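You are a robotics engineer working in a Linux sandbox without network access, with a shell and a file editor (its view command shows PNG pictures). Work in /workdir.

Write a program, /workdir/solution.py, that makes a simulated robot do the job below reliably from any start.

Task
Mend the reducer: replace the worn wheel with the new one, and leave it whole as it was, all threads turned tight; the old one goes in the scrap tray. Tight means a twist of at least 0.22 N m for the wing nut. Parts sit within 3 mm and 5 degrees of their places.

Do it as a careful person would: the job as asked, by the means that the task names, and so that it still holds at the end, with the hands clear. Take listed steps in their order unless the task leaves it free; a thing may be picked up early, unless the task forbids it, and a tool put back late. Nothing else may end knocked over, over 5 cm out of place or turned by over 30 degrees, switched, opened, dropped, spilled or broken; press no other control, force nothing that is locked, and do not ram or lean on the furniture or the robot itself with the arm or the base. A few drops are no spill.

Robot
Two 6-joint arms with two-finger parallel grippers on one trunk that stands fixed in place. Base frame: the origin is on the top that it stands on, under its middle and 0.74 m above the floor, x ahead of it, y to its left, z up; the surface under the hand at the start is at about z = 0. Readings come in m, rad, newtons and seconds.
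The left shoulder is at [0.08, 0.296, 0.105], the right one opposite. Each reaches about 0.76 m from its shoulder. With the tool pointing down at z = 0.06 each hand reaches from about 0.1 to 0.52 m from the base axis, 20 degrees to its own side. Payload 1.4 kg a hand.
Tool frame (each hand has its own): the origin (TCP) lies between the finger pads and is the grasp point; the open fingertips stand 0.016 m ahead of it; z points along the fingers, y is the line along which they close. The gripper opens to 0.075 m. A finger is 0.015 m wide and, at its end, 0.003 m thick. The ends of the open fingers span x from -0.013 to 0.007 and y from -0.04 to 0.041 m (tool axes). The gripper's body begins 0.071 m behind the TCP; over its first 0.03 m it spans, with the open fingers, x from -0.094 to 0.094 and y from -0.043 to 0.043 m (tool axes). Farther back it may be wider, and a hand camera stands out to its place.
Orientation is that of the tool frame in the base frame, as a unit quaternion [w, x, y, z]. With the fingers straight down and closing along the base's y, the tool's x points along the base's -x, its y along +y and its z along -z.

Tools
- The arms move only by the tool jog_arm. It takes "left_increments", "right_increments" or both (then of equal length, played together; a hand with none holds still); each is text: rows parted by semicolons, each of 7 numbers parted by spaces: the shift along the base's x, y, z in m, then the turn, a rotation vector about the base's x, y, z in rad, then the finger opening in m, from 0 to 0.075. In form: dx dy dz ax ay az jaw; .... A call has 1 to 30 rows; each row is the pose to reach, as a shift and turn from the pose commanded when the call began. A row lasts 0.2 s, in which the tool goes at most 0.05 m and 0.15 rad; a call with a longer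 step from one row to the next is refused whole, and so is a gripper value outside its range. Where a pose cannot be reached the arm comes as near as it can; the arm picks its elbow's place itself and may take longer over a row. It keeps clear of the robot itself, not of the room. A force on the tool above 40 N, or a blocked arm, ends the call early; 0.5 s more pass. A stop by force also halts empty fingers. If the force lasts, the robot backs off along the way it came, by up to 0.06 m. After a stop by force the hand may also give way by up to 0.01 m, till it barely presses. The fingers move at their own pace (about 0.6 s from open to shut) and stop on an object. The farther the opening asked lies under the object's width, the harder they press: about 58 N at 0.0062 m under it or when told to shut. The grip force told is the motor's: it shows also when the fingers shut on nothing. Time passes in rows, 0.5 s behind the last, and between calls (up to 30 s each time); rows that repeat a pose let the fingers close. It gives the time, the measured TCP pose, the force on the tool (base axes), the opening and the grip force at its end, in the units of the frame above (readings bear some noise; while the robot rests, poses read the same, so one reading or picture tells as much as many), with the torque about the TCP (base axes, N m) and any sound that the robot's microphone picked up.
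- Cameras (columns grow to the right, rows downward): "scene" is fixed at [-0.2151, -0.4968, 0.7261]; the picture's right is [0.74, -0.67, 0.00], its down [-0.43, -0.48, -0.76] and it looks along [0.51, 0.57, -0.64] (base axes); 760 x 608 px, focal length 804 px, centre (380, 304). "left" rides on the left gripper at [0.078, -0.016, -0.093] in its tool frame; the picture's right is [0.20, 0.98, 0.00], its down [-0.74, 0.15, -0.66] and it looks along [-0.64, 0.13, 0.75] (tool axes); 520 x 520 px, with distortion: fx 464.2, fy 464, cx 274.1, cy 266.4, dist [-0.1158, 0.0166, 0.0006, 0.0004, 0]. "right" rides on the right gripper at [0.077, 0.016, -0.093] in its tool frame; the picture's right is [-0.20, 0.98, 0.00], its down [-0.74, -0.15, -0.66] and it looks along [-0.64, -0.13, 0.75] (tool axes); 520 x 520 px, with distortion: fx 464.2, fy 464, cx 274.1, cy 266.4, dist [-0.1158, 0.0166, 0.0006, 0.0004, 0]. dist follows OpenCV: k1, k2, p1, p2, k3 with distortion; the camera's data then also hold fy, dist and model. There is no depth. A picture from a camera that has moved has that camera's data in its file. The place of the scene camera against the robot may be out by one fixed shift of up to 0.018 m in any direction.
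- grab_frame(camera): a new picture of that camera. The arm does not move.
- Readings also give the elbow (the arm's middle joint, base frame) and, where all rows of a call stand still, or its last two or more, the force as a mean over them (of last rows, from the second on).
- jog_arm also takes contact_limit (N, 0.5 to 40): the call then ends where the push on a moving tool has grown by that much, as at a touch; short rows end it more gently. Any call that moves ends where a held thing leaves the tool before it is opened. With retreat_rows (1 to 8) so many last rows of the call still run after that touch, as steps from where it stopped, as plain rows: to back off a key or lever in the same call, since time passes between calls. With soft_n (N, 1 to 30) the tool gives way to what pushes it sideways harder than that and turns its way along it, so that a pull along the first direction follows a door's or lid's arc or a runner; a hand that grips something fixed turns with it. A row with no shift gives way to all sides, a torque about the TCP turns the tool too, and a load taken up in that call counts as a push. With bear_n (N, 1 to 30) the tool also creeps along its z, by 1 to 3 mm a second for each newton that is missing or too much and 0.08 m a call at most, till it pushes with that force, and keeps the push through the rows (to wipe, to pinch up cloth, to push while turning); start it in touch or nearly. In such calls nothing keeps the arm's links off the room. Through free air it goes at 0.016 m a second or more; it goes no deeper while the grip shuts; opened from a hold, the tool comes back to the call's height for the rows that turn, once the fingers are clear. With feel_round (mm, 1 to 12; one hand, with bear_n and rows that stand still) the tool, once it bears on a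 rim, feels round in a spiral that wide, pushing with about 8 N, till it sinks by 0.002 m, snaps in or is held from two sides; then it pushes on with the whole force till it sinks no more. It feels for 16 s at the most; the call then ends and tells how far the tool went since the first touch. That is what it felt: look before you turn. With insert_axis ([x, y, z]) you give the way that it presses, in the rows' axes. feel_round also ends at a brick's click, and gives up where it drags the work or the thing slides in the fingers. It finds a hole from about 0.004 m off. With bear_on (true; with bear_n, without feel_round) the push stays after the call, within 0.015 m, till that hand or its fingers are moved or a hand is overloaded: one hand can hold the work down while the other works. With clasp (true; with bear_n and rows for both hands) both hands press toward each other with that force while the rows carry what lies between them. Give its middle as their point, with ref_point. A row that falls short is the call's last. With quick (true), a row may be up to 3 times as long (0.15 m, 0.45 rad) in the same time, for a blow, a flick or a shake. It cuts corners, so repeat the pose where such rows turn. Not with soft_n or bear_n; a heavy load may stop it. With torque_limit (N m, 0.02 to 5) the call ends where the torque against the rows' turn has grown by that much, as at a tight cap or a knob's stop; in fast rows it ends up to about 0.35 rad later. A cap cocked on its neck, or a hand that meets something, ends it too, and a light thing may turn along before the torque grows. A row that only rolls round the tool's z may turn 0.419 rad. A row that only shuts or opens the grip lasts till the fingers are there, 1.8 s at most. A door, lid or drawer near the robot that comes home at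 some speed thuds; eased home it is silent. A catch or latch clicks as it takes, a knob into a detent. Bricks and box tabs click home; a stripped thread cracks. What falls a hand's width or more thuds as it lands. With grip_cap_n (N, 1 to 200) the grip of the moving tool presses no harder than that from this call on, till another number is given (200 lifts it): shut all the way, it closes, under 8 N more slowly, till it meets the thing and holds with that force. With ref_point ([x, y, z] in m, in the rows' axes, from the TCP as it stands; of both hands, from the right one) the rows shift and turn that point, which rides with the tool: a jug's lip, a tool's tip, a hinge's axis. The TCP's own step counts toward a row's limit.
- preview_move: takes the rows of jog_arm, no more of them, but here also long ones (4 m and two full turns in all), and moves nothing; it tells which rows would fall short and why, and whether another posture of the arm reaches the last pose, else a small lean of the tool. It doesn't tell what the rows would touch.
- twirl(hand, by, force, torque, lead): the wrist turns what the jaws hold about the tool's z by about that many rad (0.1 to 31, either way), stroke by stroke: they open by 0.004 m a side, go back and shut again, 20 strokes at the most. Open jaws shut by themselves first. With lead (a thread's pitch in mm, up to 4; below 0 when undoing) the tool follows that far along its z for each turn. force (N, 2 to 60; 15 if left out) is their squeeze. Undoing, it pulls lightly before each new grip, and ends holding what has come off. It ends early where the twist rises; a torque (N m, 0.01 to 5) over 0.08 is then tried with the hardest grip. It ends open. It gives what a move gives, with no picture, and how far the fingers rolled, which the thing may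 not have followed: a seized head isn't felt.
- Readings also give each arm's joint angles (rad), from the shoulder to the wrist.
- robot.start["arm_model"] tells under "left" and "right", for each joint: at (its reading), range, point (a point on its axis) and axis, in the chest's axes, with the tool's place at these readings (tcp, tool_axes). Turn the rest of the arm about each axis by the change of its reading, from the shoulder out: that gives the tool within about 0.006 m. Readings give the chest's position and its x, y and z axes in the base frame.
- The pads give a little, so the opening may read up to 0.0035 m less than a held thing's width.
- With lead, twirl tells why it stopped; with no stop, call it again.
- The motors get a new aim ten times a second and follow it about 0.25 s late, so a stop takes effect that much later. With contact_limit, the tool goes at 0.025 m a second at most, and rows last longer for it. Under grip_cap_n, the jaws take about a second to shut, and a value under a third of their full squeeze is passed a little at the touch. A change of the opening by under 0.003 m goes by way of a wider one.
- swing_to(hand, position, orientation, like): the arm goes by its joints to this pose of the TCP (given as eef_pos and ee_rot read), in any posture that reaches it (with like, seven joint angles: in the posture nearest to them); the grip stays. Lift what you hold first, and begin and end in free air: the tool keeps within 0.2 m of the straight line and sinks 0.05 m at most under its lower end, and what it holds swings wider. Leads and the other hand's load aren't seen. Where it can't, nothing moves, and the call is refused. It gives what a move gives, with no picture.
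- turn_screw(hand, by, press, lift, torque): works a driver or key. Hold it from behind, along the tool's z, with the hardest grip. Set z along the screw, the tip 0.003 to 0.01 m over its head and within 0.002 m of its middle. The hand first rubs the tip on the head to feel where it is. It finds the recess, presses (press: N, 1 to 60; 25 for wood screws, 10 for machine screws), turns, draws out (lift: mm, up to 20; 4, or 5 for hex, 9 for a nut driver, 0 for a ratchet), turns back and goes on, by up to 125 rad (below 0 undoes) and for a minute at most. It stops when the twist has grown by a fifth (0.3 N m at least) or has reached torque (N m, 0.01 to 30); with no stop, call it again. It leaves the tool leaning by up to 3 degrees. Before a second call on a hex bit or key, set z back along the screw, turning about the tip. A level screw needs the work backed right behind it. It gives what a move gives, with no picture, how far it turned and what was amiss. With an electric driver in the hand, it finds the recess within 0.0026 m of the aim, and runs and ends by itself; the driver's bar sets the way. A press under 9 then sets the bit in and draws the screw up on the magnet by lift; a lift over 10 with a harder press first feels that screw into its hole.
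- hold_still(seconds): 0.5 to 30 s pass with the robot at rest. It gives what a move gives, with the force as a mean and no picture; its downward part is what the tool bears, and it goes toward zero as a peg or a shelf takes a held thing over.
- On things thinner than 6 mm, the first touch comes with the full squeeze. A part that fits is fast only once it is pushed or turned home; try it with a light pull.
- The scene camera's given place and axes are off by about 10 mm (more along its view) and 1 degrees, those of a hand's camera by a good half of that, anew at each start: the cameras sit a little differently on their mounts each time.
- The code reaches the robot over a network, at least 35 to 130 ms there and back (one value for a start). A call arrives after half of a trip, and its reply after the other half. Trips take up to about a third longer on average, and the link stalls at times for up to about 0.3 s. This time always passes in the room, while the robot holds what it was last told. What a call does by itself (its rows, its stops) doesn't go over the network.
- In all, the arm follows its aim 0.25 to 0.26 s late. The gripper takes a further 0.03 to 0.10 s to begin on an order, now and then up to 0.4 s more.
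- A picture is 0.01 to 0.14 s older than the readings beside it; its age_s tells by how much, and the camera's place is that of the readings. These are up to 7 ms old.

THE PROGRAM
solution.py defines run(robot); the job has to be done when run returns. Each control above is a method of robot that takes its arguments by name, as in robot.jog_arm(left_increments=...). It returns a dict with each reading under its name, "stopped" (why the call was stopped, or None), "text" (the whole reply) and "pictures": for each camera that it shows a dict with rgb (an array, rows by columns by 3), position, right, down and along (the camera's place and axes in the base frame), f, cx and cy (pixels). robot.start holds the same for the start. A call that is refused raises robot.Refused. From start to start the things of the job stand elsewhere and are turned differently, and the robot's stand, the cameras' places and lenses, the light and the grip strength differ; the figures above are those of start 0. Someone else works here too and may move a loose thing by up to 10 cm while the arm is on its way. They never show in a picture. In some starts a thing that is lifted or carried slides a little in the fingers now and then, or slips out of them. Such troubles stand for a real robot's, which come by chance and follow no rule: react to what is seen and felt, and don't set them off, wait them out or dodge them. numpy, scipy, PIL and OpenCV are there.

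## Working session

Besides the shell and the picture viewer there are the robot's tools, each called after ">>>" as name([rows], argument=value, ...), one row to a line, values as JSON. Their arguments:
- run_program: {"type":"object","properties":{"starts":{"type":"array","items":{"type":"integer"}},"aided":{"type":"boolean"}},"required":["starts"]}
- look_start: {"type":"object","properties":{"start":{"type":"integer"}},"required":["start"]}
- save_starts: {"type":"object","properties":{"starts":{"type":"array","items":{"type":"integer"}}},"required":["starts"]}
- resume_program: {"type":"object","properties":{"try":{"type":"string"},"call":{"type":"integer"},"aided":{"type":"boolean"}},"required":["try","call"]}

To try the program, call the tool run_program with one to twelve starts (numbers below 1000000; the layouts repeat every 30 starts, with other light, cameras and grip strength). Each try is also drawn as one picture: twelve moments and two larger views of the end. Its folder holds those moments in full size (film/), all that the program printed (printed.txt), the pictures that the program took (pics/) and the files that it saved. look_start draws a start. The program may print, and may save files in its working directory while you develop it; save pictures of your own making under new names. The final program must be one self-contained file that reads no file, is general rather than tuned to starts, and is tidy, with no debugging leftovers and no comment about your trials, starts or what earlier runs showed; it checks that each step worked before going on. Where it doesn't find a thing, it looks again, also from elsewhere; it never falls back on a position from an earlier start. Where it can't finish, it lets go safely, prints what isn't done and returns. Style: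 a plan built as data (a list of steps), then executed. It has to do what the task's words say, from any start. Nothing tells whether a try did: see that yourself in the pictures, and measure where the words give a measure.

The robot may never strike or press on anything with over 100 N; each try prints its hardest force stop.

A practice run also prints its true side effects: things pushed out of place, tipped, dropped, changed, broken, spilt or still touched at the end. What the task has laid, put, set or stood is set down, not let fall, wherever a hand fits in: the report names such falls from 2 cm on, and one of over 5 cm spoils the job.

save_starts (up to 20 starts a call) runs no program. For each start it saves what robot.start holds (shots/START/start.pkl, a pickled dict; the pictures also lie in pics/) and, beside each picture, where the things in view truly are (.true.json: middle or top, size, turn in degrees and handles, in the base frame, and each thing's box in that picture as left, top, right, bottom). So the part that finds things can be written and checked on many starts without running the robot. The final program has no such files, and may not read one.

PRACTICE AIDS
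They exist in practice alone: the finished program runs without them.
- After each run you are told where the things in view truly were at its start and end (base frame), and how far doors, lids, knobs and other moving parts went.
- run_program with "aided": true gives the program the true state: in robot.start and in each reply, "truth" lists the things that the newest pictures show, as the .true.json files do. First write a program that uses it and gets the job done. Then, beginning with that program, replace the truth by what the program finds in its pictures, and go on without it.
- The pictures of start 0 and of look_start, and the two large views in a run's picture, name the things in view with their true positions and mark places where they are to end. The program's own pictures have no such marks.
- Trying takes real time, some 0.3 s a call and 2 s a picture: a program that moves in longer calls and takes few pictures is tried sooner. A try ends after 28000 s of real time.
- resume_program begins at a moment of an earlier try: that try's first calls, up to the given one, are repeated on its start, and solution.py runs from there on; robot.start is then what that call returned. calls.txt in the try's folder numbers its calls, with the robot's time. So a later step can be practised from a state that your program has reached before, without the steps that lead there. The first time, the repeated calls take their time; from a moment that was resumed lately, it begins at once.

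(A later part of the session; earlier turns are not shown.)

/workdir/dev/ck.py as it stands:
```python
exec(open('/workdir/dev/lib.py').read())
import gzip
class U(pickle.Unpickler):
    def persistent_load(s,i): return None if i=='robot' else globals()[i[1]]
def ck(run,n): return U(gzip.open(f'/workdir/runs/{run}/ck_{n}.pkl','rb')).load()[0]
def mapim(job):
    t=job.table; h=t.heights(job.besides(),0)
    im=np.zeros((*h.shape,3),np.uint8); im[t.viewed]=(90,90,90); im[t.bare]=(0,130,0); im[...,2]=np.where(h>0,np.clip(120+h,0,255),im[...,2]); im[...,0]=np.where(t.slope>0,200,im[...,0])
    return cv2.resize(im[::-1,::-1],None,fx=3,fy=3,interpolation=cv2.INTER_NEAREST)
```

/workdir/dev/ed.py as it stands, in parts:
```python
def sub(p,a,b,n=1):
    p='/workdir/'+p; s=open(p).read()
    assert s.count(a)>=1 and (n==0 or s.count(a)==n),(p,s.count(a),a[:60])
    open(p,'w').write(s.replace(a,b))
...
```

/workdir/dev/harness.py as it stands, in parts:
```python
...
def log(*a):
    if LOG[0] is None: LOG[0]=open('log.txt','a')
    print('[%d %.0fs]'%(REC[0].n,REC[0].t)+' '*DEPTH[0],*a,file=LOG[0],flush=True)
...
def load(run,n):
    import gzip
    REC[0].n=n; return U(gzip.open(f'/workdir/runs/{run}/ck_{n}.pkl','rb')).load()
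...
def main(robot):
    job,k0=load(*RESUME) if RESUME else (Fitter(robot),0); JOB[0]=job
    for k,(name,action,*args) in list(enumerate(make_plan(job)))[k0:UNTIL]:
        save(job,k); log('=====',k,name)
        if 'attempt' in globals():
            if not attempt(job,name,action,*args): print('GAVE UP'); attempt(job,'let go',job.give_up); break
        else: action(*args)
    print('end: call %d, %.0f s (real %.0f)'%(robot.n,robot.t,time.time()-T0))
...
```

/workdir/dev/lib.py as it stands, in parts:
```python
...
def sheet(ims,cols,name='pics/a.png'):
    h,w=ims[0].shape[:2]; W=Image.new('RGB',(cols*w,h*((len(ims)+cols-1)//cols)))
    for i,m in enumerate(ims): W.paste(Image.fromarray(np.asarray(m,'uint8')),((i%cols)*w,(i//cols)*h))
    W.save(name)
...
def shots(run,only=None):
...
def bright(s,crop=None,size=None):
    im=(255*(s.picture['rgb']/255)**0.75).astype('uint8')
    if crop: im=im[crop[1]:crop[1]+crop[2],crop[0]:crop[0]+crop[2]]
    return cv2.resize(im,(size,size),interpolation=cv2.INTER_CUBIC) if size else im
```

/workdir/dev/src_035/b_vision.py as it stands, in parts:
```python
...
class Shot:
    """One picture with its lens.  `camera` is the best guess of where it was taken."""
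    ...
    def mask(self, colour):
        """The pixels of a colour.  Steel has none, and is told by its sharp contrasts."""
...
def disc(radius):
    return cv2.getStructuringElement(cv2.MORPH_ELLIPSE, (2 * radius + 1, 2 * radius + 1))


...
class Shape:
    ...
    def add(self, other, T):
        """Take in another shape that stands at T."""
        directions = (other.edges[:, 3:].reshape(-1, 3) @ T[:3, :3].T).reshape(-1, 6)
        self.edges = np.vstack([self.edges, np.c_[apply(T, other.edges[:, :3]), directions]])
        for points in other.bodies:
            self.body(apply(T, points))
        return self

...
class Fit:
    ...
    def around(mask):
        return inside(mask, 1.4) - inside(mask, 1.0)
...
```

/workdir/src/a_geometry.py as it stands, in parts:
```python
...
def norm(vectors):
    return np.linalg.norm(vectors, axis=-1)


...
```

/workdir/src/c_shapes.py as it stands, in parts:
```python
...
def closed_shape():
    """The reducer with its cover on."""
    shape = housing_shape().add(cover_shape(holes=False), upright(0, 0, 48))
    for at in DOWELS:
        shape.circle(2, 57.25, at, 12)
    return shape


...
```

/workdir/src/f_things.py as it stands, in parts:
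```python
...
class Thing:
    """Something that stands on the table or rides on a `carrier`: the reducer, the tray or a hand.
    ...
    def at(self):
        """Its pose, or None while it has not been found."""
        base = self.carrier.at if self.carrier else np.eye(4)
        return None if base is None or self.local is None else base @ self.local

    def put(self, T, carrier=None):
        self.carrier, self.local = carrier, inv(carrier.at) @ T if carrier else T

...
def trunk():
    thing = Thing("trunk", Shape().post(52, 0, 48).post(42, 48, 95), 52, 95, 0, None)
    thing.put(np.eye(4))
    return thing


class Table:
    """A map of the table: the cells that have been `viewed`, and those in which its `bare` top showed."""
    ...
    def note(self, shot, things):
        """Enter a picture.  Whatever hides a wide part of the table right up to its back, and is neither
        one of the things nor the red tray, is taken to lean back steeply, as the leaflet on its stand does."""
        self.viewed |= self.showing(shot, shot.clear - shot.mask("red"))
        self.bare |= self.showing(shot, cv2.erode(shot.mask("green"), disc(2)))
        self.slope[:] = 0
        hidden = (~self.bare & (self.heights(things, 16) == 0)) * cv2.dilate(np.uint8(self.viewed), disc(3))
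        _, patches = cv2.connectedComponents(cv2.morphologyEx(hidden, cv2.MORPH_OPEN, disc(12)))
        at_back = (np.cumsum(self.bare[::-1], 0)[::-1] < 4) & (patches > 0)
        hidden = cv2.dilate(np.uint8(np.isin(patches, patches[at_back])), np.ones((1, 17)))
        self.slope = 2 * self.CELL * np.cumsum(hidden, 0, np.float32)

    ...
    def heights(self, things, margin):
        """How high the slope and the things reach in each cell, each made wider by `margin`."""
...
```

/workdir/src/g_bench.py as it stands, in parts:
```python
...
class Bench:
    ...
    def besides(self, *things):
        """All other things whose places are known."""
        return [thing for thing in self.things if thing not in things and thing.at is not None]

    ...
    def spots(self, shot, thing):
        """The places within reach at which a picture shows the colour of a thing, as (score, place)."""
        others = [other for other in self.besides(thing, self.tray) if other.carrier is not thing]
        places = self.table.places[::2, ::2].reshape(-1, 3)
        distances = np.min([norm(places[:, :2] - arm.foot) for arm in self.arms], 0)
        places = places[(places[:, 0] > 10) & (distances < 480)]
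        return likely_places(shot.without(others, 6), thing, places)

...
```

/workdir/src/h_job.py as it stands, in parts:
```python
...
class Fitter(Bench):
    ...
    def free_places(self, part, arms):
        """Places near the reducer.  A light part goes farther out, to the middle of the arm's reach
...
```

```bash
cd /workdir && cat dev/lib.py && cat > /tmp/t.py <<'E'
exec(open('/workdir/dev/ck.py').read())
ims=[]
for n in (32,63,117,173):
    j=ck('038_start269',n)
    print(n,[(t.name,np.round(t.at[:3,3])) for t in j.besides() if t.carrier is None])
    print([np.round(p[:2,3]) for p in j.free_places(j.cover,[j.main])])
    ims.append(mapim(j)[:, :700])
cv2.imwrite('/workdir/pics/a.png',np.vstack([np.hstack(ims[:2]),np.hstack(ims[2:])])[...,::-1])
E
python3 /tmp/t.py
```

```text
import glob,pickle,sys,os
for _f in sorted(glob.glob('/workdir/src/*.py')): exec(compile(open(_f).read(),_f,'exec'))
from PIL import Image
np.set_printoptions(precision=2,suppress=True,linewidth=200)
def overlay(details,crop=None,scale=2,size=None):
    shot=details[0][0]
    if crop is None:
        P=np.vstack([d[2] for d in details]); c=(P.min(0)+P.max(0))/2; h=(P.max(0)-P.min(0)).max()/2+15; crop=(c[0]-h,c[1]-h,2*h)
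    if size: scale=size/crop[2]
    n=int(round(crop[2]*scale))
    M=np.array([[scale,0,-crop[0]*scale],[0,scale,-crop[1]*scale]],float)
    im=cv2.warpAffine((255*(shot.rgb/255)**0.75).astype('uint8'),M,(n,n),flags=cv2.INTER_CUBIC)
    for _,rows,px,nm,off,st in details:
        for p,o,s in zip(px,off,st):
            q=(p-crop[:2])*scale
            cv2.circle(im,(int(q[0]*16),int(q[1]*16)),20,(0,255,0) if abs(o)<1 and s>0.15 else (255,0,0),-1,cv2.LINE_AA,4)
    return im
def sheet(ims,cols,name='pics/a.png'):
    h,w=ims[0].shape[:2]; W=Image.new('RGB',(cols*w,h*((len(ims)+cols-1)//cols)))
    for i,m in enumerate(ims): W.paste(Image.fromarray(np.asarray(m,'uint8')),((i%cols)*w,(i//cols)*h))
    W.save(name)
def rpose(r,h):
    w,x,y,z=r[h+'_ee_rot']
    return pose(1000*np.array(r[h+'_eef_pos']),Rotation.from_quat([x,y,z,w]).as_matrix())
def trace(*a): pass
def shots(run,only=None):
    out={}
    with open(f'/workdir/runs/{run}/shots.pkl','rb') as f:
        while True:
            try: d=pickle.load(f)
            except EOFError: return out
            if only is not None and d['n'] not in only: continue
            d['picture']['rgb']=cv2.imdecode(d['picture']['rgb'],-1); d['clear']=cv2.imdecode(d['clear'],-1)
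            s=Shot(d['picture']); s.__dict__.update(d); out[d['n']]=s
def bright(s,crop=None,size=None):
    im=(255*(s.picture['rgb']/255)**0.75).astype('uint8')
    if crop: im=im[crop[1]:crop[1]+crop[2],crop[0]:crop[0]+crop[2]]
    return cv2.resize(im,(size,size),interpolation=cv2.INTER_CUBIC) if size else im
32 [('trunk', array([0., 0., 0.])), ('reducer', array([225., 152.,   0.]))]
[]
63 [('trunk', array([0., 0., 0.])), ('reducer', array([225., 152.,   0.])), ('scrap tray', array([ 362., -190.,   -2.])), ('new wheel', array([314., -25.,  -2.]))]
[]
117 [('trunk', array([0., 0., 0.])), ('reducer', array([225., 152.,   0.])), ('scrap tray', array([ 362., -190.,   -2.])), ('first wing nut', array([335., 357.,   1.])), ('new wheel', array([314., -25.,  -2.]))]
[]
173 [('trunk', array([0., 0., 0.])), ('reducer', array([226., 152.,   0.])), ('scrap tray', array([ 362., -190.,   -2.])), ('first wing nut', array([335., 357.,   1.])), ('second wing nut', array([303., 472.,   1.])), ('new wheel', array([314., -25.,  -2.]))]
[]
```

View /workdir/pics/a.png

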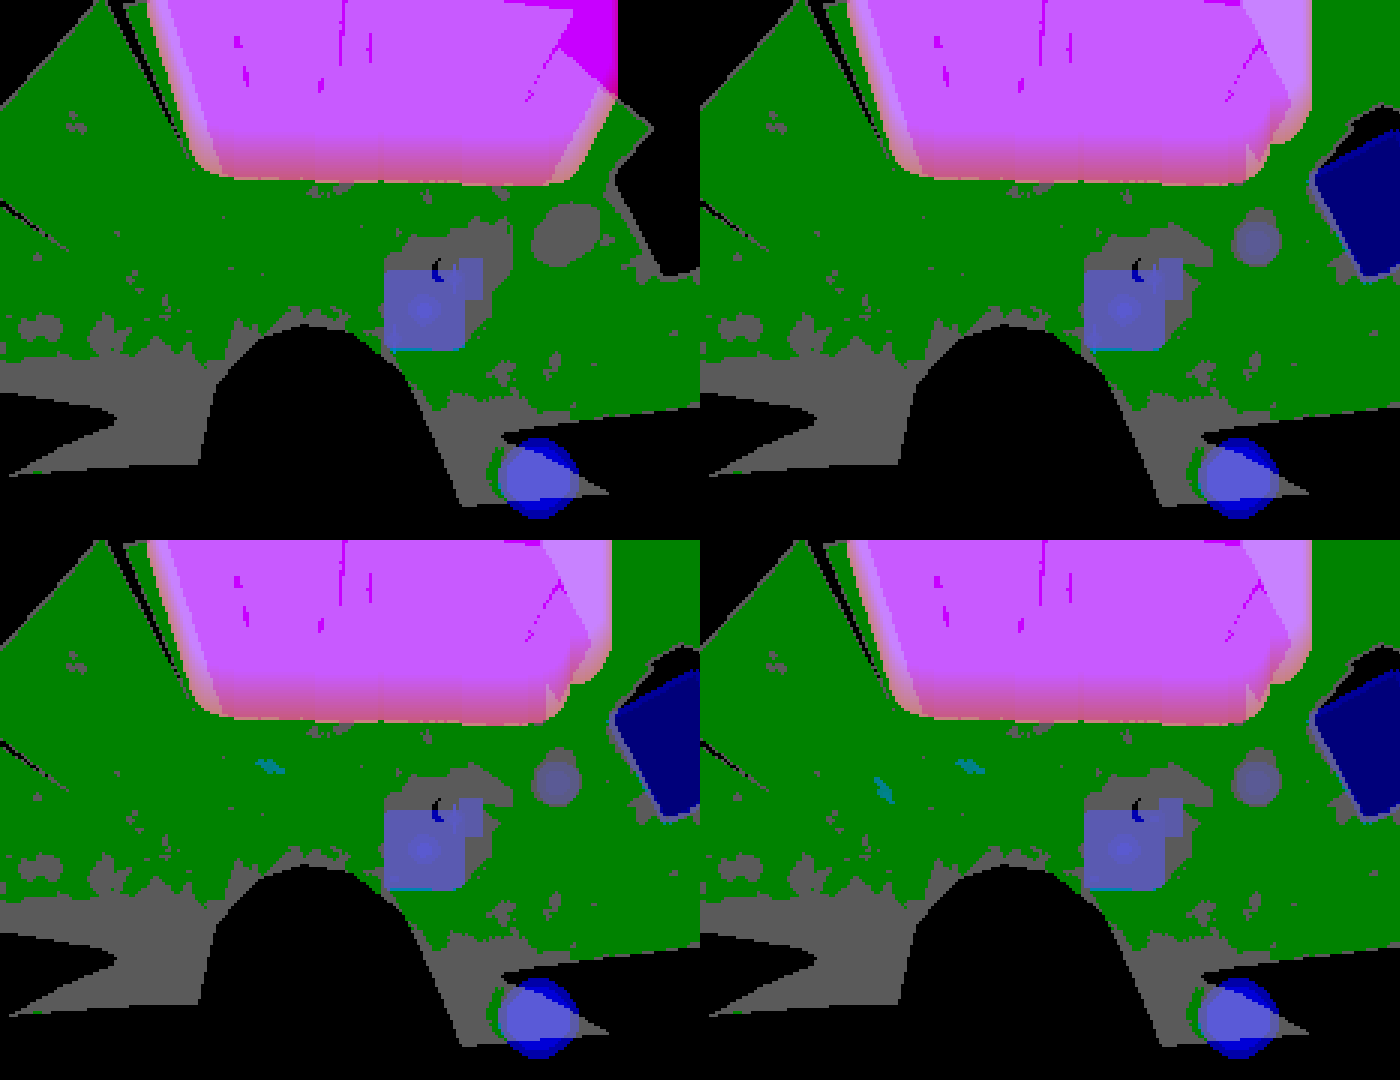

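View /workdir/runs/038_start269/film.png

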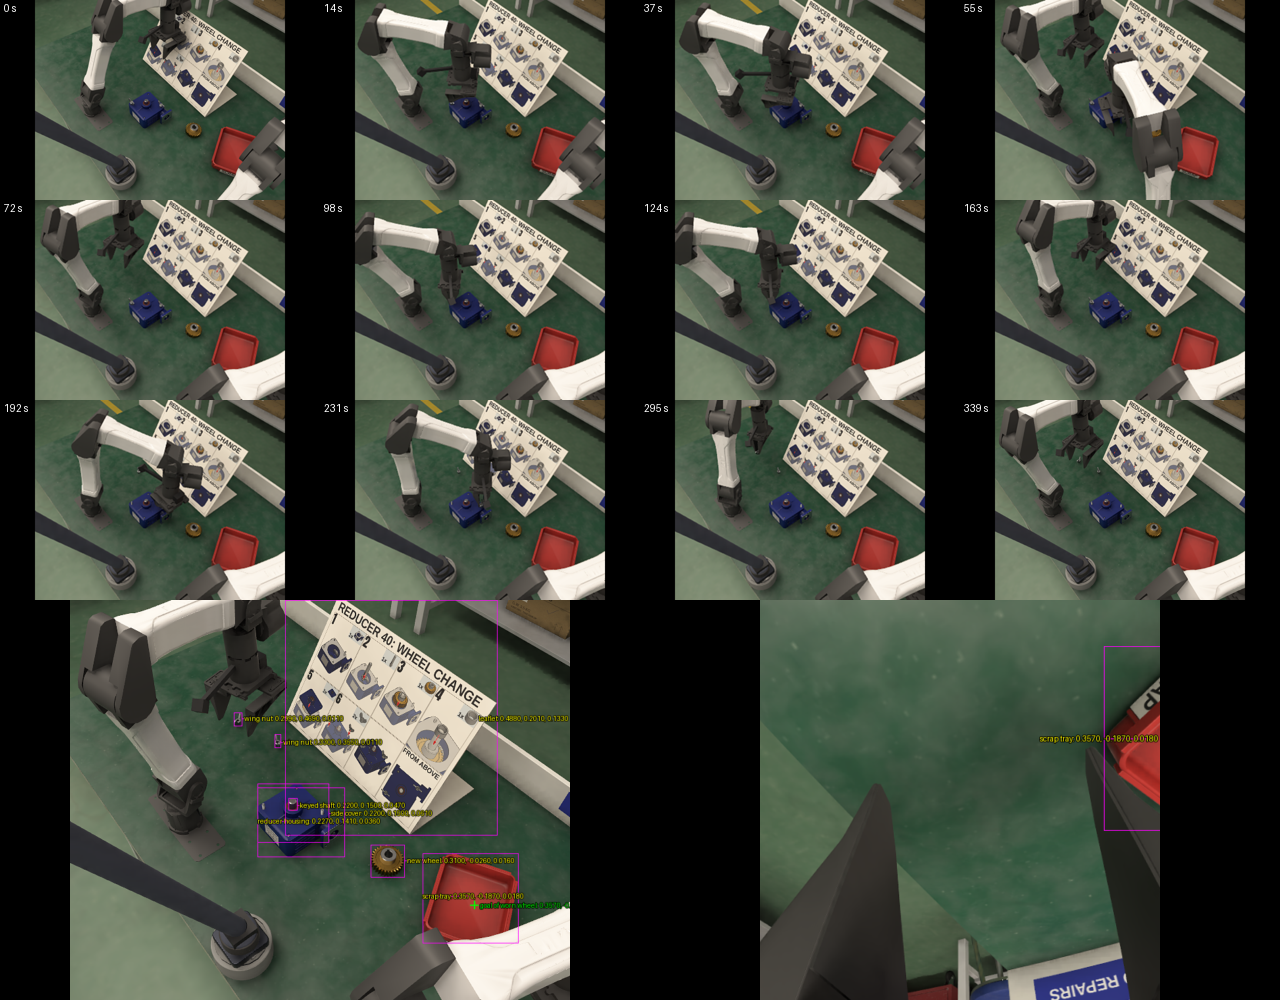

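```bash
cd /workdir && sed -n 1,125p src/b_vision.py; cat > /tmp/t.py <<'E'
exec(open('/workdir/dev/ck.py').read())
S=shots('038_start269',range(20,33))
ims=[]
for n,s in S.items():
    ims.append(bright(s,size=330))
for n,s in S.items():
    ims.append(cv2.resize(np.dstack([s.mask('green')*255]*3).astype('uint8'),(330,330)))
sheet(ims,len(S))
E
python3 /tmp/t.py
```

```text
# ---------------------------------------------------------------- pictures

# Hue, its tolerance and the least saturation.
COLOURS = {"green": (140, 45, 0.09), "blue": (228, 24, 0.35), "red": (2, 14, 0.38), "gold": (40, 16, 0.38)}


class Shot:
    """One picture with its lens.  `camera` is the best guess of where it was taken."""

    def __init__(self, picture):
        self.rgb = cv2.GaussianBlur(np.asarray(picture["rgb"], np.float32), (0, 0), 0.7)
        self.K = np.array([[picture["f"], 0, picture["cx"]],
                           [0, picture.get("fy", picture["f"]), picture["cy"]], [0, 0, 1]], float)
        self.dist = np.array(picture.get("dist", np.zeros(5)), float)
        axes = np.c_[picture["right"], picture["down"], picture["along"]]
        self.camera = pose(1000 * np.array(picture["position"]), Rotation.from_matrix(axes).as_matrix())
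        self.clear = np.ones(self.rgb.shape[:2], np.uint8)

    def project(self, points):
        """Pixels of points that are given in the camera's axes."""
        depth = np.maximum(points[..., 2], 1.0)
        x, y = np.clip(points[..., 0] / depth, -2, 2), np.clip(points[..., 1] / depth, -2, 2)
        k1, k2, p1, p2, k3 = self.dist
        r = x * x + y * y
        scale = 1 + r * (k1 + r * (k2 + r * k3))
        u = x * scale + 2 * p1 * x * y + p2 * (r + 2 * x * x)
        v = y * scale + 2 * p2 * x * y + p1 * (r + 2 * y * y)
        return np.stack([self.K[0, 0] * u + self.K[0, 2], self.K[1, 1] * v + self.K[1, 2]], -1)

    def pixels(self, points):
        return self.project(apply(inv(self.camera), points))

    def on_level(self, pixels, z):
        """Where the rays through these pixels meet the level plane at height z."""
        flat = cv2.undistortPoints(np.asarray(pixels, float).reshape(-1, 1, 2), self.K, self.dist)
        rays = np.c_[flat[:, 0], np.ones(len(flat))] @ self.camera[:3, :3].T
        eye = self.camera[:3, 3]
        return eye + rays * ((z - eye[2]) / np.minimum(rays[:, 2], -1e-3))[:, None]

    def shows(self, pixels):
        """Which pixels lie in the picture and are not covered by the hand."""
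        rows, columns = self.clear.shape
        u, v = np.round(pixels[..., 0]).astype(int), np.round(pixels[..., 1]).astype(int)
        inside = (u > 3) & (u < columns - 4) & (v > 3) & (v < rows - 4)
        return inside & (self.clear[np.clip(v, 0, rows - 1), np.clip(u, 0, columns - 1)] > 0)

    def mask(self, colour):
        """The pixels of a colour.  Steel has none, and is told by its sharp contrasts."""
        if colour == "steel":
            contrast = cv2.morphologyEx(np.log(cv2.medianBlur(self.rgb.max(2), 5) + 25), cv2.MORPH_GRADIENT, disc(2))
            return cv2.morphologyEx((contrast > 0.3) * cv2.erode(self.clear, disc(2)), cv2.MORPH_CLOSE, disc(6))
        hue, saturation, value = cv2.split(cv2.cvtColor(cv2.GaussianBlur(self.rgb, (0, 0), 1), cv2.COLOR_RGB2HSV))
        middle, tolerance, least = COLOURS[colour]
        return self.clear * ((np.abs(wrap(hue - middle, 360)) < tolerance) & (saturation > least) & (value > 12))

    def cover(self, points, margin):
        """Mark what a convex body (camera's axes) hides, and so many pixels round it."""
        hull = cv2.convexHull(np.round(self.project(points)).astype(np.int32))
        cv2.fillConvexPoly(self.clear, hull, 0)
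        cv2.polylines(self.clear, [hull], True, 0, 2 * margin + 1)

    def without(self, things, margin):
        """The same picture with these things covered."""
        shot = copy.copy(self)
        shot.clear = self.clear.copy()
        for thing in things:
            for body in thing.shape.bodies:
                shot.cover(apply(inv(self.camera) @ thing.at, body), margin)
        return shot


def disc(radius):
    return cv2.getStructuringElement(cv2.MORPH_ELLIPSE, (2 * radius + 1, 2 * radius + 1))


def sample(image, pixels):
    grid = np.asarray(pixels, np.float32)
    return cv2.remap(image, grid.reshape(-1, grid.shape[-2], 2), None, cv2.INTER_LINEAR,
                     borderMode=cv2.BORDER_REPLICATE).reshape(grid.shape[:-1] + image.shape[2:])


class Shape:
    """The edges of a part that show in a picture, and the convex bodies that hide them."""

    def __init__(self):
        self.edges = np.zeros((0, 9))       # point, direction, side it is seen from
        self.bodies = []
        self.walls = []

    def line(self, points, step=2.0, closed=False, seen_from=None):
        """Add a chain of edges.  seen_from: a direction, or +1 or -1 for the
        outside or inside of a level loop that runs counterclockwise."""
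        points = np.asarray(points, float)
        for a, b in zip(points, np.roll(points, -1, 0) if closed else points[1:]):
            count = max(1, round(norm(b - a) / step))
            along = unit(b - a)
            side = np.zeros(3) if seen_from is None else seen_from
            if np.isscalar(side):
                side = side * np.cross(along, UP)
            middles = a + np.outer((np.arange(count) + 0.5) / count, b - a)
            self.edges = np.vstack([self.edges, np.c_[middles, np.tile(np.r_[along, side], (count, 1))]])
        return self

    def circle(self, radius, z, at=(0, 0), count=24, seen_from=None):
        return self.line(ring(radius / np.cos(np.pi / count), z, at, count), 99, True, seen_from)

    def body(self, *point_sets):
        points = np.vstack(point_sets)
        self.bodies.append(points)
        self.walls.append(np.unique(ConvexHull(points).equations.round(5), axis=0))
        return self

    def post(self, radius, low, high, at=(0, 0)):
        return self.body(ring(radius, low, at), ring(radius, high, at))

    def add(self, other, T):
        """Take in another shape that stands at T."""
        directions = (other.edges[:, 3:].reshape(-1, 3) @ T[:3, :3].T).reshape(-1, 6)
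        self.edges = np.vstack([self.edges, np.c_[apply(T, other.edges[:, :3]), directions]])
        for points in other.bodies:
            self.body(apply(T, points))
        return self

    def hides(self, points, eye):
        """Which points have one of the bodies between themselves and the eye."""
```

View /workdir/pics/a.png

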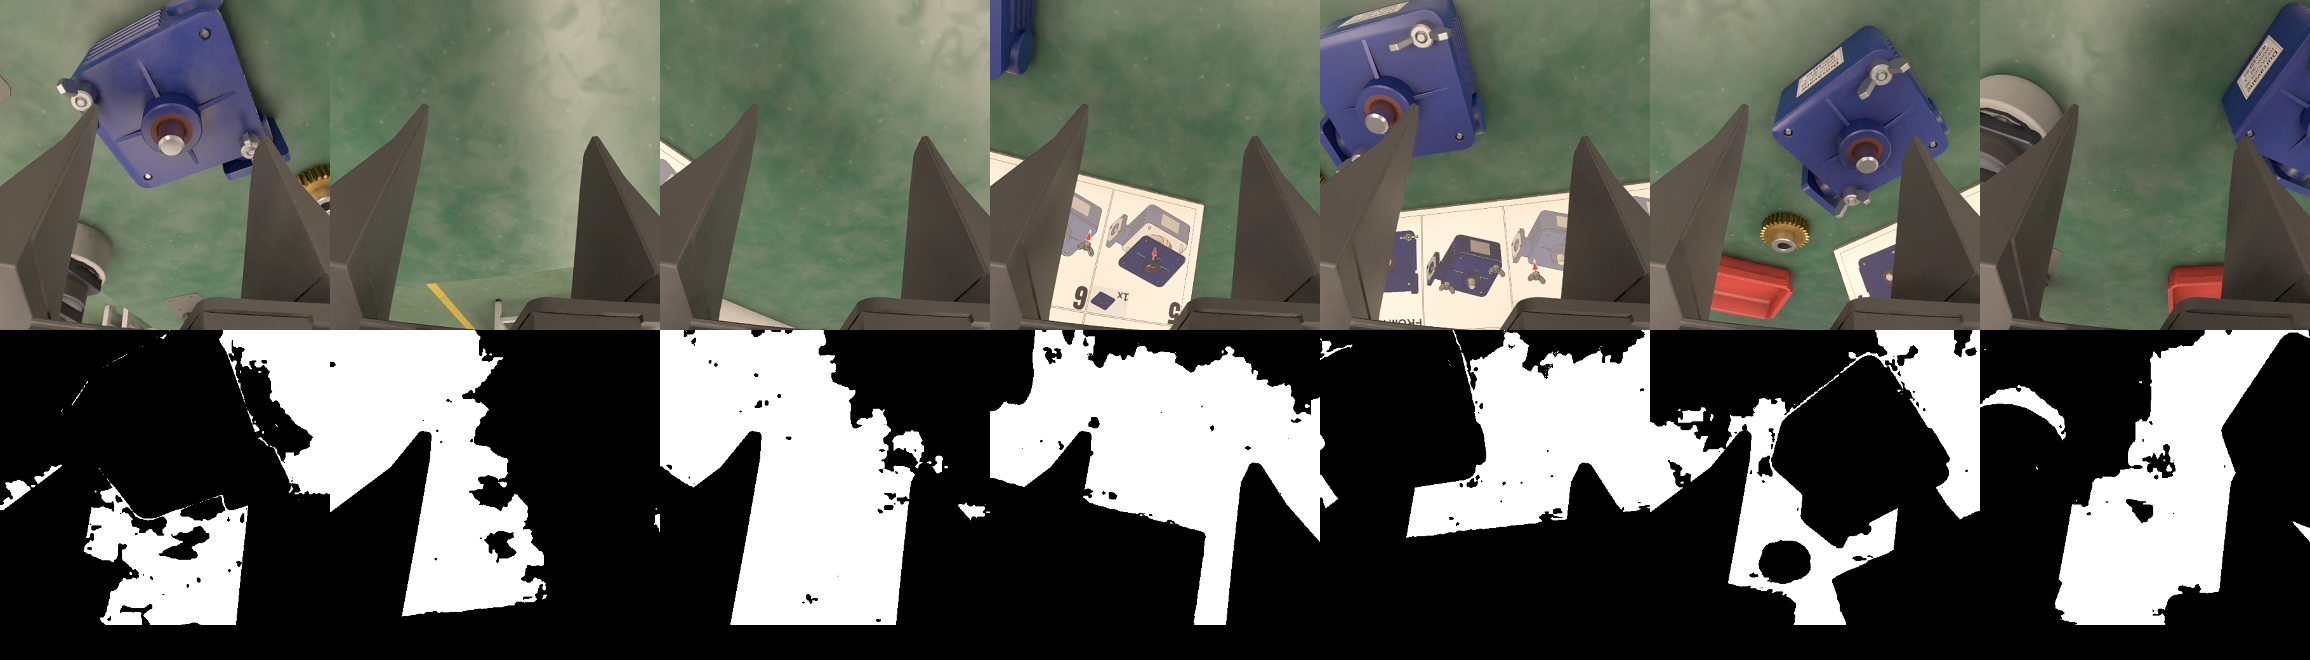

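```bash
cd /workdir && ls -d runs/03[0-8]_* | wc -l && cat > dev/bare.py <<'E'
exec(open('/workdir/dev/ck.py').read())
import re
out={}
seen=set()
for d in sorted(glob.glob('/workdir/runs/0[23]*_start*'),reverse=True):
    run=os.path.basename(d); st=int(run.split('start')[1])
    if st in seen or not os.path.exists(d+'/log.txt') or not os.path.exists(d+'/shots.pkl'): continue
    L=open(d+'/log.txt').read()
    a=re.search(r'\[\s*(\d+)[^\]]*\] ===== 1 map',L); b=re.search(r'\[\s*(\d+)[^\]]*\] ===== 2 ',L)
    if not(a and b): continue
    try:
        S=shots(run,range(int(a[1])+1,int(b[1])+1))
        j=ck(run,int(b[1]))
    except Exception as e:
        print(run,e); continue
    if len(S)<6: continue
    seen.add(st)
    out[run]=([(s.picture,s.clear,s.camera) for s in S.values()],j.reducer.at,j.main.foot)
pickle.dump(out,open('/workdir/dev/sweeps.pkl','wb'))
print(len(out))
E
time python3 dev/bare.py | tail -5
```

```text
93
104
real	0m7.744s
user	0m3.466s
sys	0m2.116s
```

```bash
cd /workdir && cat > /tmp/t.py <<'E'
exec(open('/workdir/dev/ck.py').read())
D=pickle.load(open('/workdir/dev/sweeps.pkl','rb'))
def old(s): return s.mask('green')
def joined(s):
    green=s.mask('green')
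    even=s.clear-np.maximum.reduce([s.clear*s.mask(c) for c in ('steel','blue','red','gold')])
    n,lab=cv2.connectedComponents(cv2.erode(even,disc(3)))
    share=np.bincount(lab.ravel(),green.ravel())/np.bincount(lab.ravel())
    share[0]=0
    return np.maximum(green,np.uint8(share[lab]>0.25))
rows=[]
for run,(sh,R,foot) in D.items():
    red=Thing('r',closed_shape(),64,58,0,'blue'); red.put(R)
    S=[]
    for p,c,cam in sh:
        s=Shot(p); s.clear=c; s.camera=cam; S.append(s)
    r=[]
    for f in (old,joined):
        t=Table()
        for s in S:
            g=f(s); m=s.mask
            s2=copy.copy(s); s2.mask=lambda c,g=g,s=s:g if c=='green' else s.mask(c)
            t.note(s2,[trunk(),red])
        room=t.room(t.bare&(t.heights([trunk(),red],0)==0)); d=norm(t.places[...,:2]-foot)
        ok=(d>180)&(d<395)&(t.places[...,0]>90)
        xs=t.places[...,0][t.slope>0]
        r+=[round(room[ok].max()),int(t.bare.sum()),int((t.slope>0).sum()),xs.min() if len(xs) else 0]
    rows.append((run,*r))
for r in sorted(rows,key=lambda r:r[1])[:14]: print(r)
print()
for r in sorted(rows,key=lambda r:r[7]/max(r[3],1))[:8]: print(r)
print(sorted(r[5] for r in rows)[:10])
E
time python3 /tmp/t.py
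```

```text
('030_start143', 77, 17070, 5488, np.float64(440.0), 133, 22778, 5365, np.float64(448.0))
('038_start269', 83, 15974, 8814, np.float64(392.0), 143, 19822, 8776, np.float64(392.0))
('023_start41', 89, 13940, 13648, np.float64(272.0), 102, 16009, 13648, np.float64(272.0))
('030_start155', 105, 21226, 6931, np.float64(388.0), 105, 22223, 6931, np.float64(388.0))
('038_start266', 108, 20394, 8520, np.float64(364.0), 108, 20695, 8520, np.float64(364.0))
('033_start203', 109, 22857, 9885, np.float64(268.0), 109, 23175, 9885, np.float64(268.0))
('033_start192', 109, 16908, 11701, np.float64(328.0), 109, 17058, 11701, np.float64(328.0))
('029_start110', 110, 21613, 6365, np.float64(432.0), 110, 21760, 6365, np.float64(432.0))
('031_start165', 113, 20457, 6791, np.float64(428.0), 113, 21075, 6791, np.float64(428.0))
('034_start228', 114, 23008, 5480, np.float64(456.0), 114, 23363, 5480, np.float64(456.0))
('024_start70', 114, 20092, 9823, np.float64(340.0), 114, 20158, 9823, np.float64(340.0))
('024_start64', 114, 19593, 10170, np.float64(364.0), 114, 19716, 10170, np.float64(364.0))
('033_start213', 115, 18604, 9749, np.float64(340.0), 115, 19032, 9749, np.float64(340.0))
('024_start78', 117, 22782, 4606, np.float64(456.0), 117, 22816, 4606, np.float64(456.0))

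('030_start143', 77, 17070, 5488, np.float64(440.0), 133, 22778, 5365, np.float64(448.0))
('038_start269', 83, 15974, 8814, np.float64(392.0), 143, 19822, 8776, np.float64(392.0))
('038_start309', 118, 20062, 7342, np.float64(384.0), 118, 20251, 7342, np.float64(384.0))
('038_start293', 123, 22445, 4030, np.float64(468.0), 123, 22601, 4030, np.float64(468.0))
('038_start281', 161, 15711, 13364, np.float64(276.0), 161, 16022, 13364, np.float64(276.0))
('038_start279', 134, 19918, 7480, np.float64(388.0), 134, 20097, 7480, np.float64(388.0))
('038_start273', 146, 19483, 9926, np.float64(340.0), 146, 19628, 9926, np.float64(340.0))
('038_start270', 136, 19031, 9039, np.float64(392.0), 140, 19486, 9039, np.float64(392.0))
[102, 105, 108, 109, 109, 110, 113, 114, 114, 114]
real	0m36.742s
user	0m36.636s
sys	0m2.258s
```

```bash
cd /workdir && cat dev/ed.py && python3 - <<'E'
exec(open('/workdir/dev/ed.py').read())
sub(B,'''    def cover(self, points, margin):''','''    def table_top(self):
        """The pixels that are green, or in which the green fades smoothly into glare."""
        green = self.mask("green")
        even = self.clear > np.max([self.mask(colour) for colour in ("steel", "blue", "red", "gold")], 0)
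        _, patches = cv2.connectedComponents(cv2.erode(np.uint8(even), disc(3)))
        greenish = np.bincount(patches.ravel(), green.ravel() - 0.25) > 0
        return green | (greenish[patches] & (patches > 0))

    def cover(self, points, margin):''')
sub(F,'''cv2.erode(shot.mask("green"), disc(2))''','''cv2.erode(shot.table_top(), disc(2))''')
E
grep -n '"green"' src/*.py
cat > /tmp/t.py <<'E'
exec(open('/workdir/dev/ck.py').read())
D=pickle.load(open('/workdir/dev/sweeps.pkl','rb'))
ims=[]
for run in ('030_start143','038_start269','023_start41'):
    sh,R,foot=D[run]
    S=[]
    for p,c,cam in sh[:6]:
        s=Shot(p); s.clear=c; s.camera=cam; s.picture=p
        im=bright(s); m=s.table_top(); im[m==0]=(im[m==0]*[1,.5,.5]).astype('uint8')
        ims.append(cv2.resize(im,(250,250)))
sheet(ims,6)
E
python3 /tmp/t.py
```

```text
def sub(p,a,b,n=1):
    p='/workdir/'+p; s=open(p).read()
    assert s.count(a)>=1 and (n==0 or s.count(a)==n),(p,s.count(a),a[:60])
    open(p,'w').write(s.replace(a,b))
def between(p,a,b,new):
    p='/workdir/'+p; s=open(p).read(); i=s.index(a); j=s.index(b,i+1) if b else len(s)
    open(p,'w').write(s[:i]+new+s[j:])
A,B,C,D,E,F,G,H,I=['src/'+x for x in 'a_geometry.py b_vision.py c_shapes.py d_chain.py e_arm.py f_things.py g_bench.py h_job.py i_run.py'.split()]
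src/b_vision.py:4:COLOURS = {"green": (140, 45, 0.09), "blue": (228, 24, 0.35), "red": (2, 14, 0.38), "gold": (40, 16, 0.38)}
src/b_vision.py:58:        green = self.mask("green")
src/b_vision.py:298:    score *= np.minimum(around(shot.mask("green")) / margin / 0.3, 1)
src/b_vision.py:306:    mask, ground = cv2.morphologyEx(mask, cv2.MORPH_OPEN, disc(3)), shot.mask("green") | shot.mask("blue")
```

View /workdir/pics/a.png

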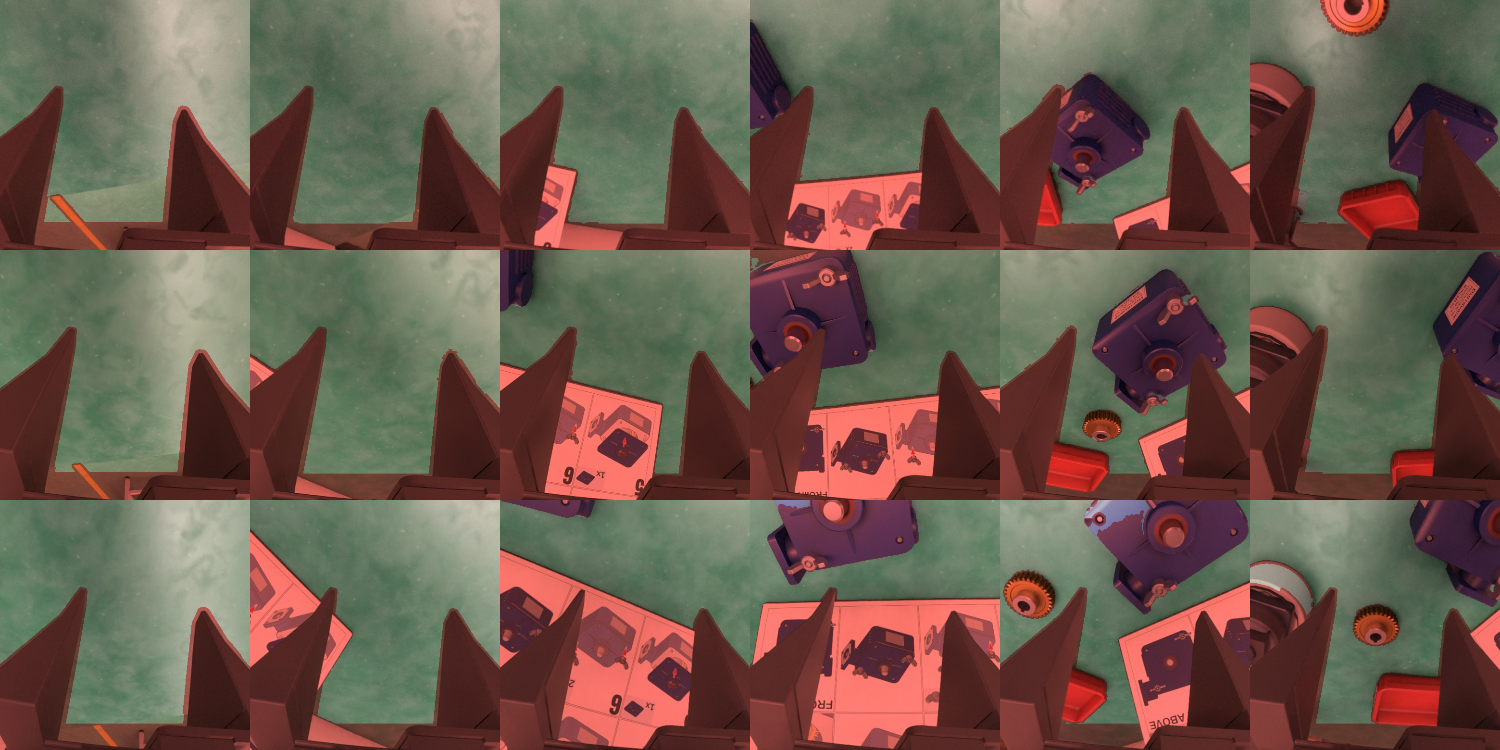

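```bash
cd /workdir && sed -n 270,322p src/b_vision.py; ls dev
```

```text
def distinct(scored, apart, count):
    """The best few of some (score, place), of which no two are nearer than `apart`."""
    best = []
    for score, place in sorted(scored, key=lambda pair: -pair[0]):
        if len(best) < count and all(norm(place - other) > apart for _, other in best):
            best.append((score, place))
    return best


def likely_places(shot, thing, places):
    """The likeliest of these places on the table for a coloured thing, as (score, place)."""
    places = places[shot.shows(shot.pixels(places + thing.height / 2 * UP))]
    hull = np.vstack([ring(thing.radius, z, count=8) for z in (0, thing.height)])
    corners = shot.pixels(places[:, None] + hull)
    middle, half = (corners.max(1) + corners.min(1)) / 2, (corners.max(1) - corners.min(1)) / 2

    def inside(mask, scale):
        sums = cv2.integral(mask)
        (u0, v0), (u1, v1) = (np.clip(np.round(middle + side * scale * half), 0, mask.shape[::-1]).astype(int).T
                              for side in (-1, 1))
        return sums[v1, u1] - sums[v0, u1] - sums[v1, u0] + sums[v0, u0]

    def around(mask):
        return inside(mask, 1.4) - inside(mask, 1.0)
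    colour, margin = shot.mask(thing.colour), around(shot.clear) + 1
    score = inside(colour, 0.9) / (3.24 * half.prod(1)) - 1.5 * around(colour) / margin
    score *= np.minimum(around(shot.mask("green")) / margin / 0.3, 1)
    return distinct(zip(score[score > 0.07], places[score > 0.07]), thing.radius + 40, 3)


def patch_of(shot, colour, others):
    """Some pixels of the largest patch of a colour that belongs to none of the other things,
    and has the table or the reducer round it rather than paper."""
    mask = shot.without([other for other in others if other.colour == colour], 12).mask(colour)
    mask, ground = cv2.morphologyEx(mask, cv2.MORPH_OPEN, disc(3)), shot.mask("green") | shot.mask("blue")
    _, labels, sizes, _ = cv2.connectedComponentsWithStats(mask)
    for label in 1 + np.argsort(-sizes[1:, cv2.CC_STAT_AREA])[:8]:
        patch = np.uint8(labels == label)
        if ground[cv2.dilate(patch, disc(14)) > cv2.dilate(mask, disc(6))].sum() > 3 * np.sqrt(patch.sum()):
            pixels = np.argwhere(patch)[:, ::-1].astype(float)
            return pixels[::len(pixels) // 150 + 1]
    return np.zeros((0, 2))


def enclosed(pixels, outline):
    """The share of the pixels that lie within an outline."""
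    if len(outline) < 3 or not len(pixels):
        return 0.0
    ways = heading(np.arange(16) * np.pi / 8)
    return np.mean(np.all(pixels @ ways < (outline @ ways).max(0) + 2, 1))

bare.py
bundle.py
cams.pkl
ck.py
col.py
ctx.sh
drop.py
drop2.py
e1.py
e2.py
ed.py
fall.py
final_035.py
fing.pkl
fing0.py
fing1.py
fric.py
fric2.py
fric3.py
harness.py
hous1.py
key.sh
kin.py
kin1.py
kin2.py
kp.py
lib.py
mounts.pkl
moved.py
mv.py
parts1.py
parts2.py
parts3.py
parts4.py
parts5.py
pnp0.py
prev.py
show.py
slides.py
src_029
src_031
src_033
src_035
src_old
sweeps.pkl
t_fall.py
t_hold.py
t_map.py
t_spot.py
tr.py
why.py
x.py
```

```bash
cd /workdir && cat dev/t_spot.py | head -40; ls shots | wc -l
```

```text
exec(open('/workdir/dev/ck.py').read())
import collections,time
res=collections.defaultdict(list); t0=time.time(); N=0
for run in sorted(glob.glob('runs/030_*')+glob.glob('runs/033_*'))[int(sys.argv[1])::2]:
    run=os.path.basename(run); cks=sorted(int(os.path.basename(f)[3:-4]) for f in glob.glob(f'runs/{run}/ck_*'))
    if len(cks)<14: continue
    job=ck('033_start201',533); S=shots(run,set(range(cks[7],cks[13]+30)))
    for n,s in list(S.items())[::5]:
        for t in job.things: t.put(s.things[t.name])
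        job.reducer.shape=job.open_shape
        for th in job.nuts+[job.spacer]:
            if th.at[2,3]>5: continue
            inview=s.without(job.besides(th,job.tray),6).shows(s.pixels(apply(th.at,th.hull))).mean()
            hit=False
            for sc,p in job.spots(s,th):
                f=job.standing(s,th,upright(*p),th.radius+12); N+=1
                ok=norm(f.at[:3,3]-th.at[:3,3])<15; hit|=ok
                res[th.name[-3:],'hit' if ok else 'false'].append(f.score)
                if not ok and f.score>0.5: print(run,n,th.name,'%.2f n%d'%(f.score,f.count),f.at[:3,3],th.at[:3,3])
            if inview>0.9 and not hit: print('miss',run,n,th.name)
for k,v in sorted(res.items()): print(k,len(v),np.percentile(v,[0,5,25,50,75,95,100]))
print((time.time()-t0)/N)
40
```

```bash
cd /workdir && python3 - <<'E'
exec(open('/workdir/dev/ed.py').read())
sub(B,'around(shot.mask("green"))','around(shot.table_top())')
sub(B,'shot.mask("green") | shot.mask("blue")','shot.table_top() | shot.mask("blue")')
E
cat > /tmp/t.py <<'E'
exec(open('/workdir/dev/ck.py').read())
j=ck('038_start269',0)
new=Shot.table_top
ims=[];mx=[]
for d in sorted(glob.glob('/workdir/shots/*/start.pkl')):
    st=pickle.load(open(d,'rb')); s=Shot(st['pictures']['scene'])
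    assert s.table_top().dtype==np.uint8
    r=[]
    for f in (lambda s:s.mask('green'),new):
        Shot.table_top=f
        r.append([[(round(a,2),*np.round(p[:2])) for a,p in j.spots(s,t)] for t in (j.reducer,j.new,j.tray)])
    if r[0]!=r[1]:
        for a,b in zip(*r):
            if a!=b: print(d.split('/')[-2],np.array(a).tolist(),np.array(b).tolist())
    m=s.table_top(); g=s.mask('green'); im=s.rgb.copy(); im[m==0]*=[1,.5,.5]; im[(m>0)&(g==0)]*=[.5,.5,1.5]
    mx.append(((m-g).sum(),cv2.resize(np.clip(im,0,255).astype('uint8'),(475,380))))
sheet([m[1] for m in sorted(mx,key=lambda m:-int(m[0]))[:6]],3)
E
python3 /tmp/t.py
```

```text
12 [[0.66, 208.0, 168.0], [0.25, 376.0, 88.0], [0.11, 80.0, 712.0]] [[0.66, 208.0, 168.0], [0.26, 376.0, 88.0], [0.11, 80.0, 712.0]]
14 [[0.68, 208.0, 24.0]] [[0.68, 208.0, 24.0], [0.07, 400.0, 24.0]]
17 [[0.64, 240.0, -176.0], [0.13, 496.0, -360.0]] [[0.64, 240.0, -176.0], [0.13, 504.0, -368.0]]
18 [[0.69, 216.0, 48.0], [0.08, 488.0, 304.0]] [[0.69, 216.0, 48.0], [0.08, 480.0, 72.0], [0.08, 488.0, 304.0]]
21 [[0.66, 208.0, 168.0], [0.22, 456.0, -40.0], [0.1, 264.0, 256.0]] [[0.66, 208.0, 168.0], [0.26, 464.0, -48.0], [0.1, 264.0, 256.0]]
22 [[0.67, 232.0, 72.0], [0.27, 464.0, 80.0], [0.14, 16.0, 192.0]] [[0.67, 232.0, 72.0], [0.3, 472.0, 64.0], [0.14, 16.0, 192.0]]
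24 [[0.72, 232.0, 152.0], [0.17, 384.0, 64.0], [0.11, 456.0, 368.0]] [[0.72, 232.0, 152.0], [0.19, 392.0, 64.0], [0.11, 456.0, 368.0]]
25 [[0.65, 232.0, 136.0], [0.17, 472.0, 56.0], [0.08, 472.0, 320.0]] [[0.65, 232.0, 136.0], [0.17, 472.0, 56.0], [0.08, 480.0, 320.0]]
26 [[0.74, 272.0, -208.0], [0.08, 352.0, -104.0]] [[0.74, 272.0, -208.0], [0.11, 352.0, -104.0]]
31 [[0.63, 208.0, -16.0], [0.2, 448.0, -176.0], [0.1, 416.0, -72.0]] [[0.63, 208.0, -16.0], [0.2, 448.0, -176.0], [0.14, 432.0, -72.0]]
33 [[0.69, 144.0, 128.0], [0.2, 392.0, -16.0], [0.1, 376.0, 232.0]] [[0.69, 144.0, 128.0], [0.2, 392.0, -16.0], [0.12, 400.0, -120.0]]
35 [[0.7, 256.0, -72.0], [0.31, 488.0, -256.0], [0.08, 480.0, -360.0]] [[0.7, 256.0, -72.0], [0.34, 496.0, -248.0], [0.14, 472.0, -352.0]]
5 [[0.73, 240.0, -56.0], [0.32, 472.0, -240.0]] [[0.73, 240.0, -56.0], [0.32, 472.0, -240.0], [0.07, 480.0, 72.0]]
8 [[0.66, 232.0, -160.0], [0.2, 496.0, -216.0], [0.15, 488.0, -320.0]] [[0.66, 232.0, -160.0], [0.2, 504.0, -232.0]]
```

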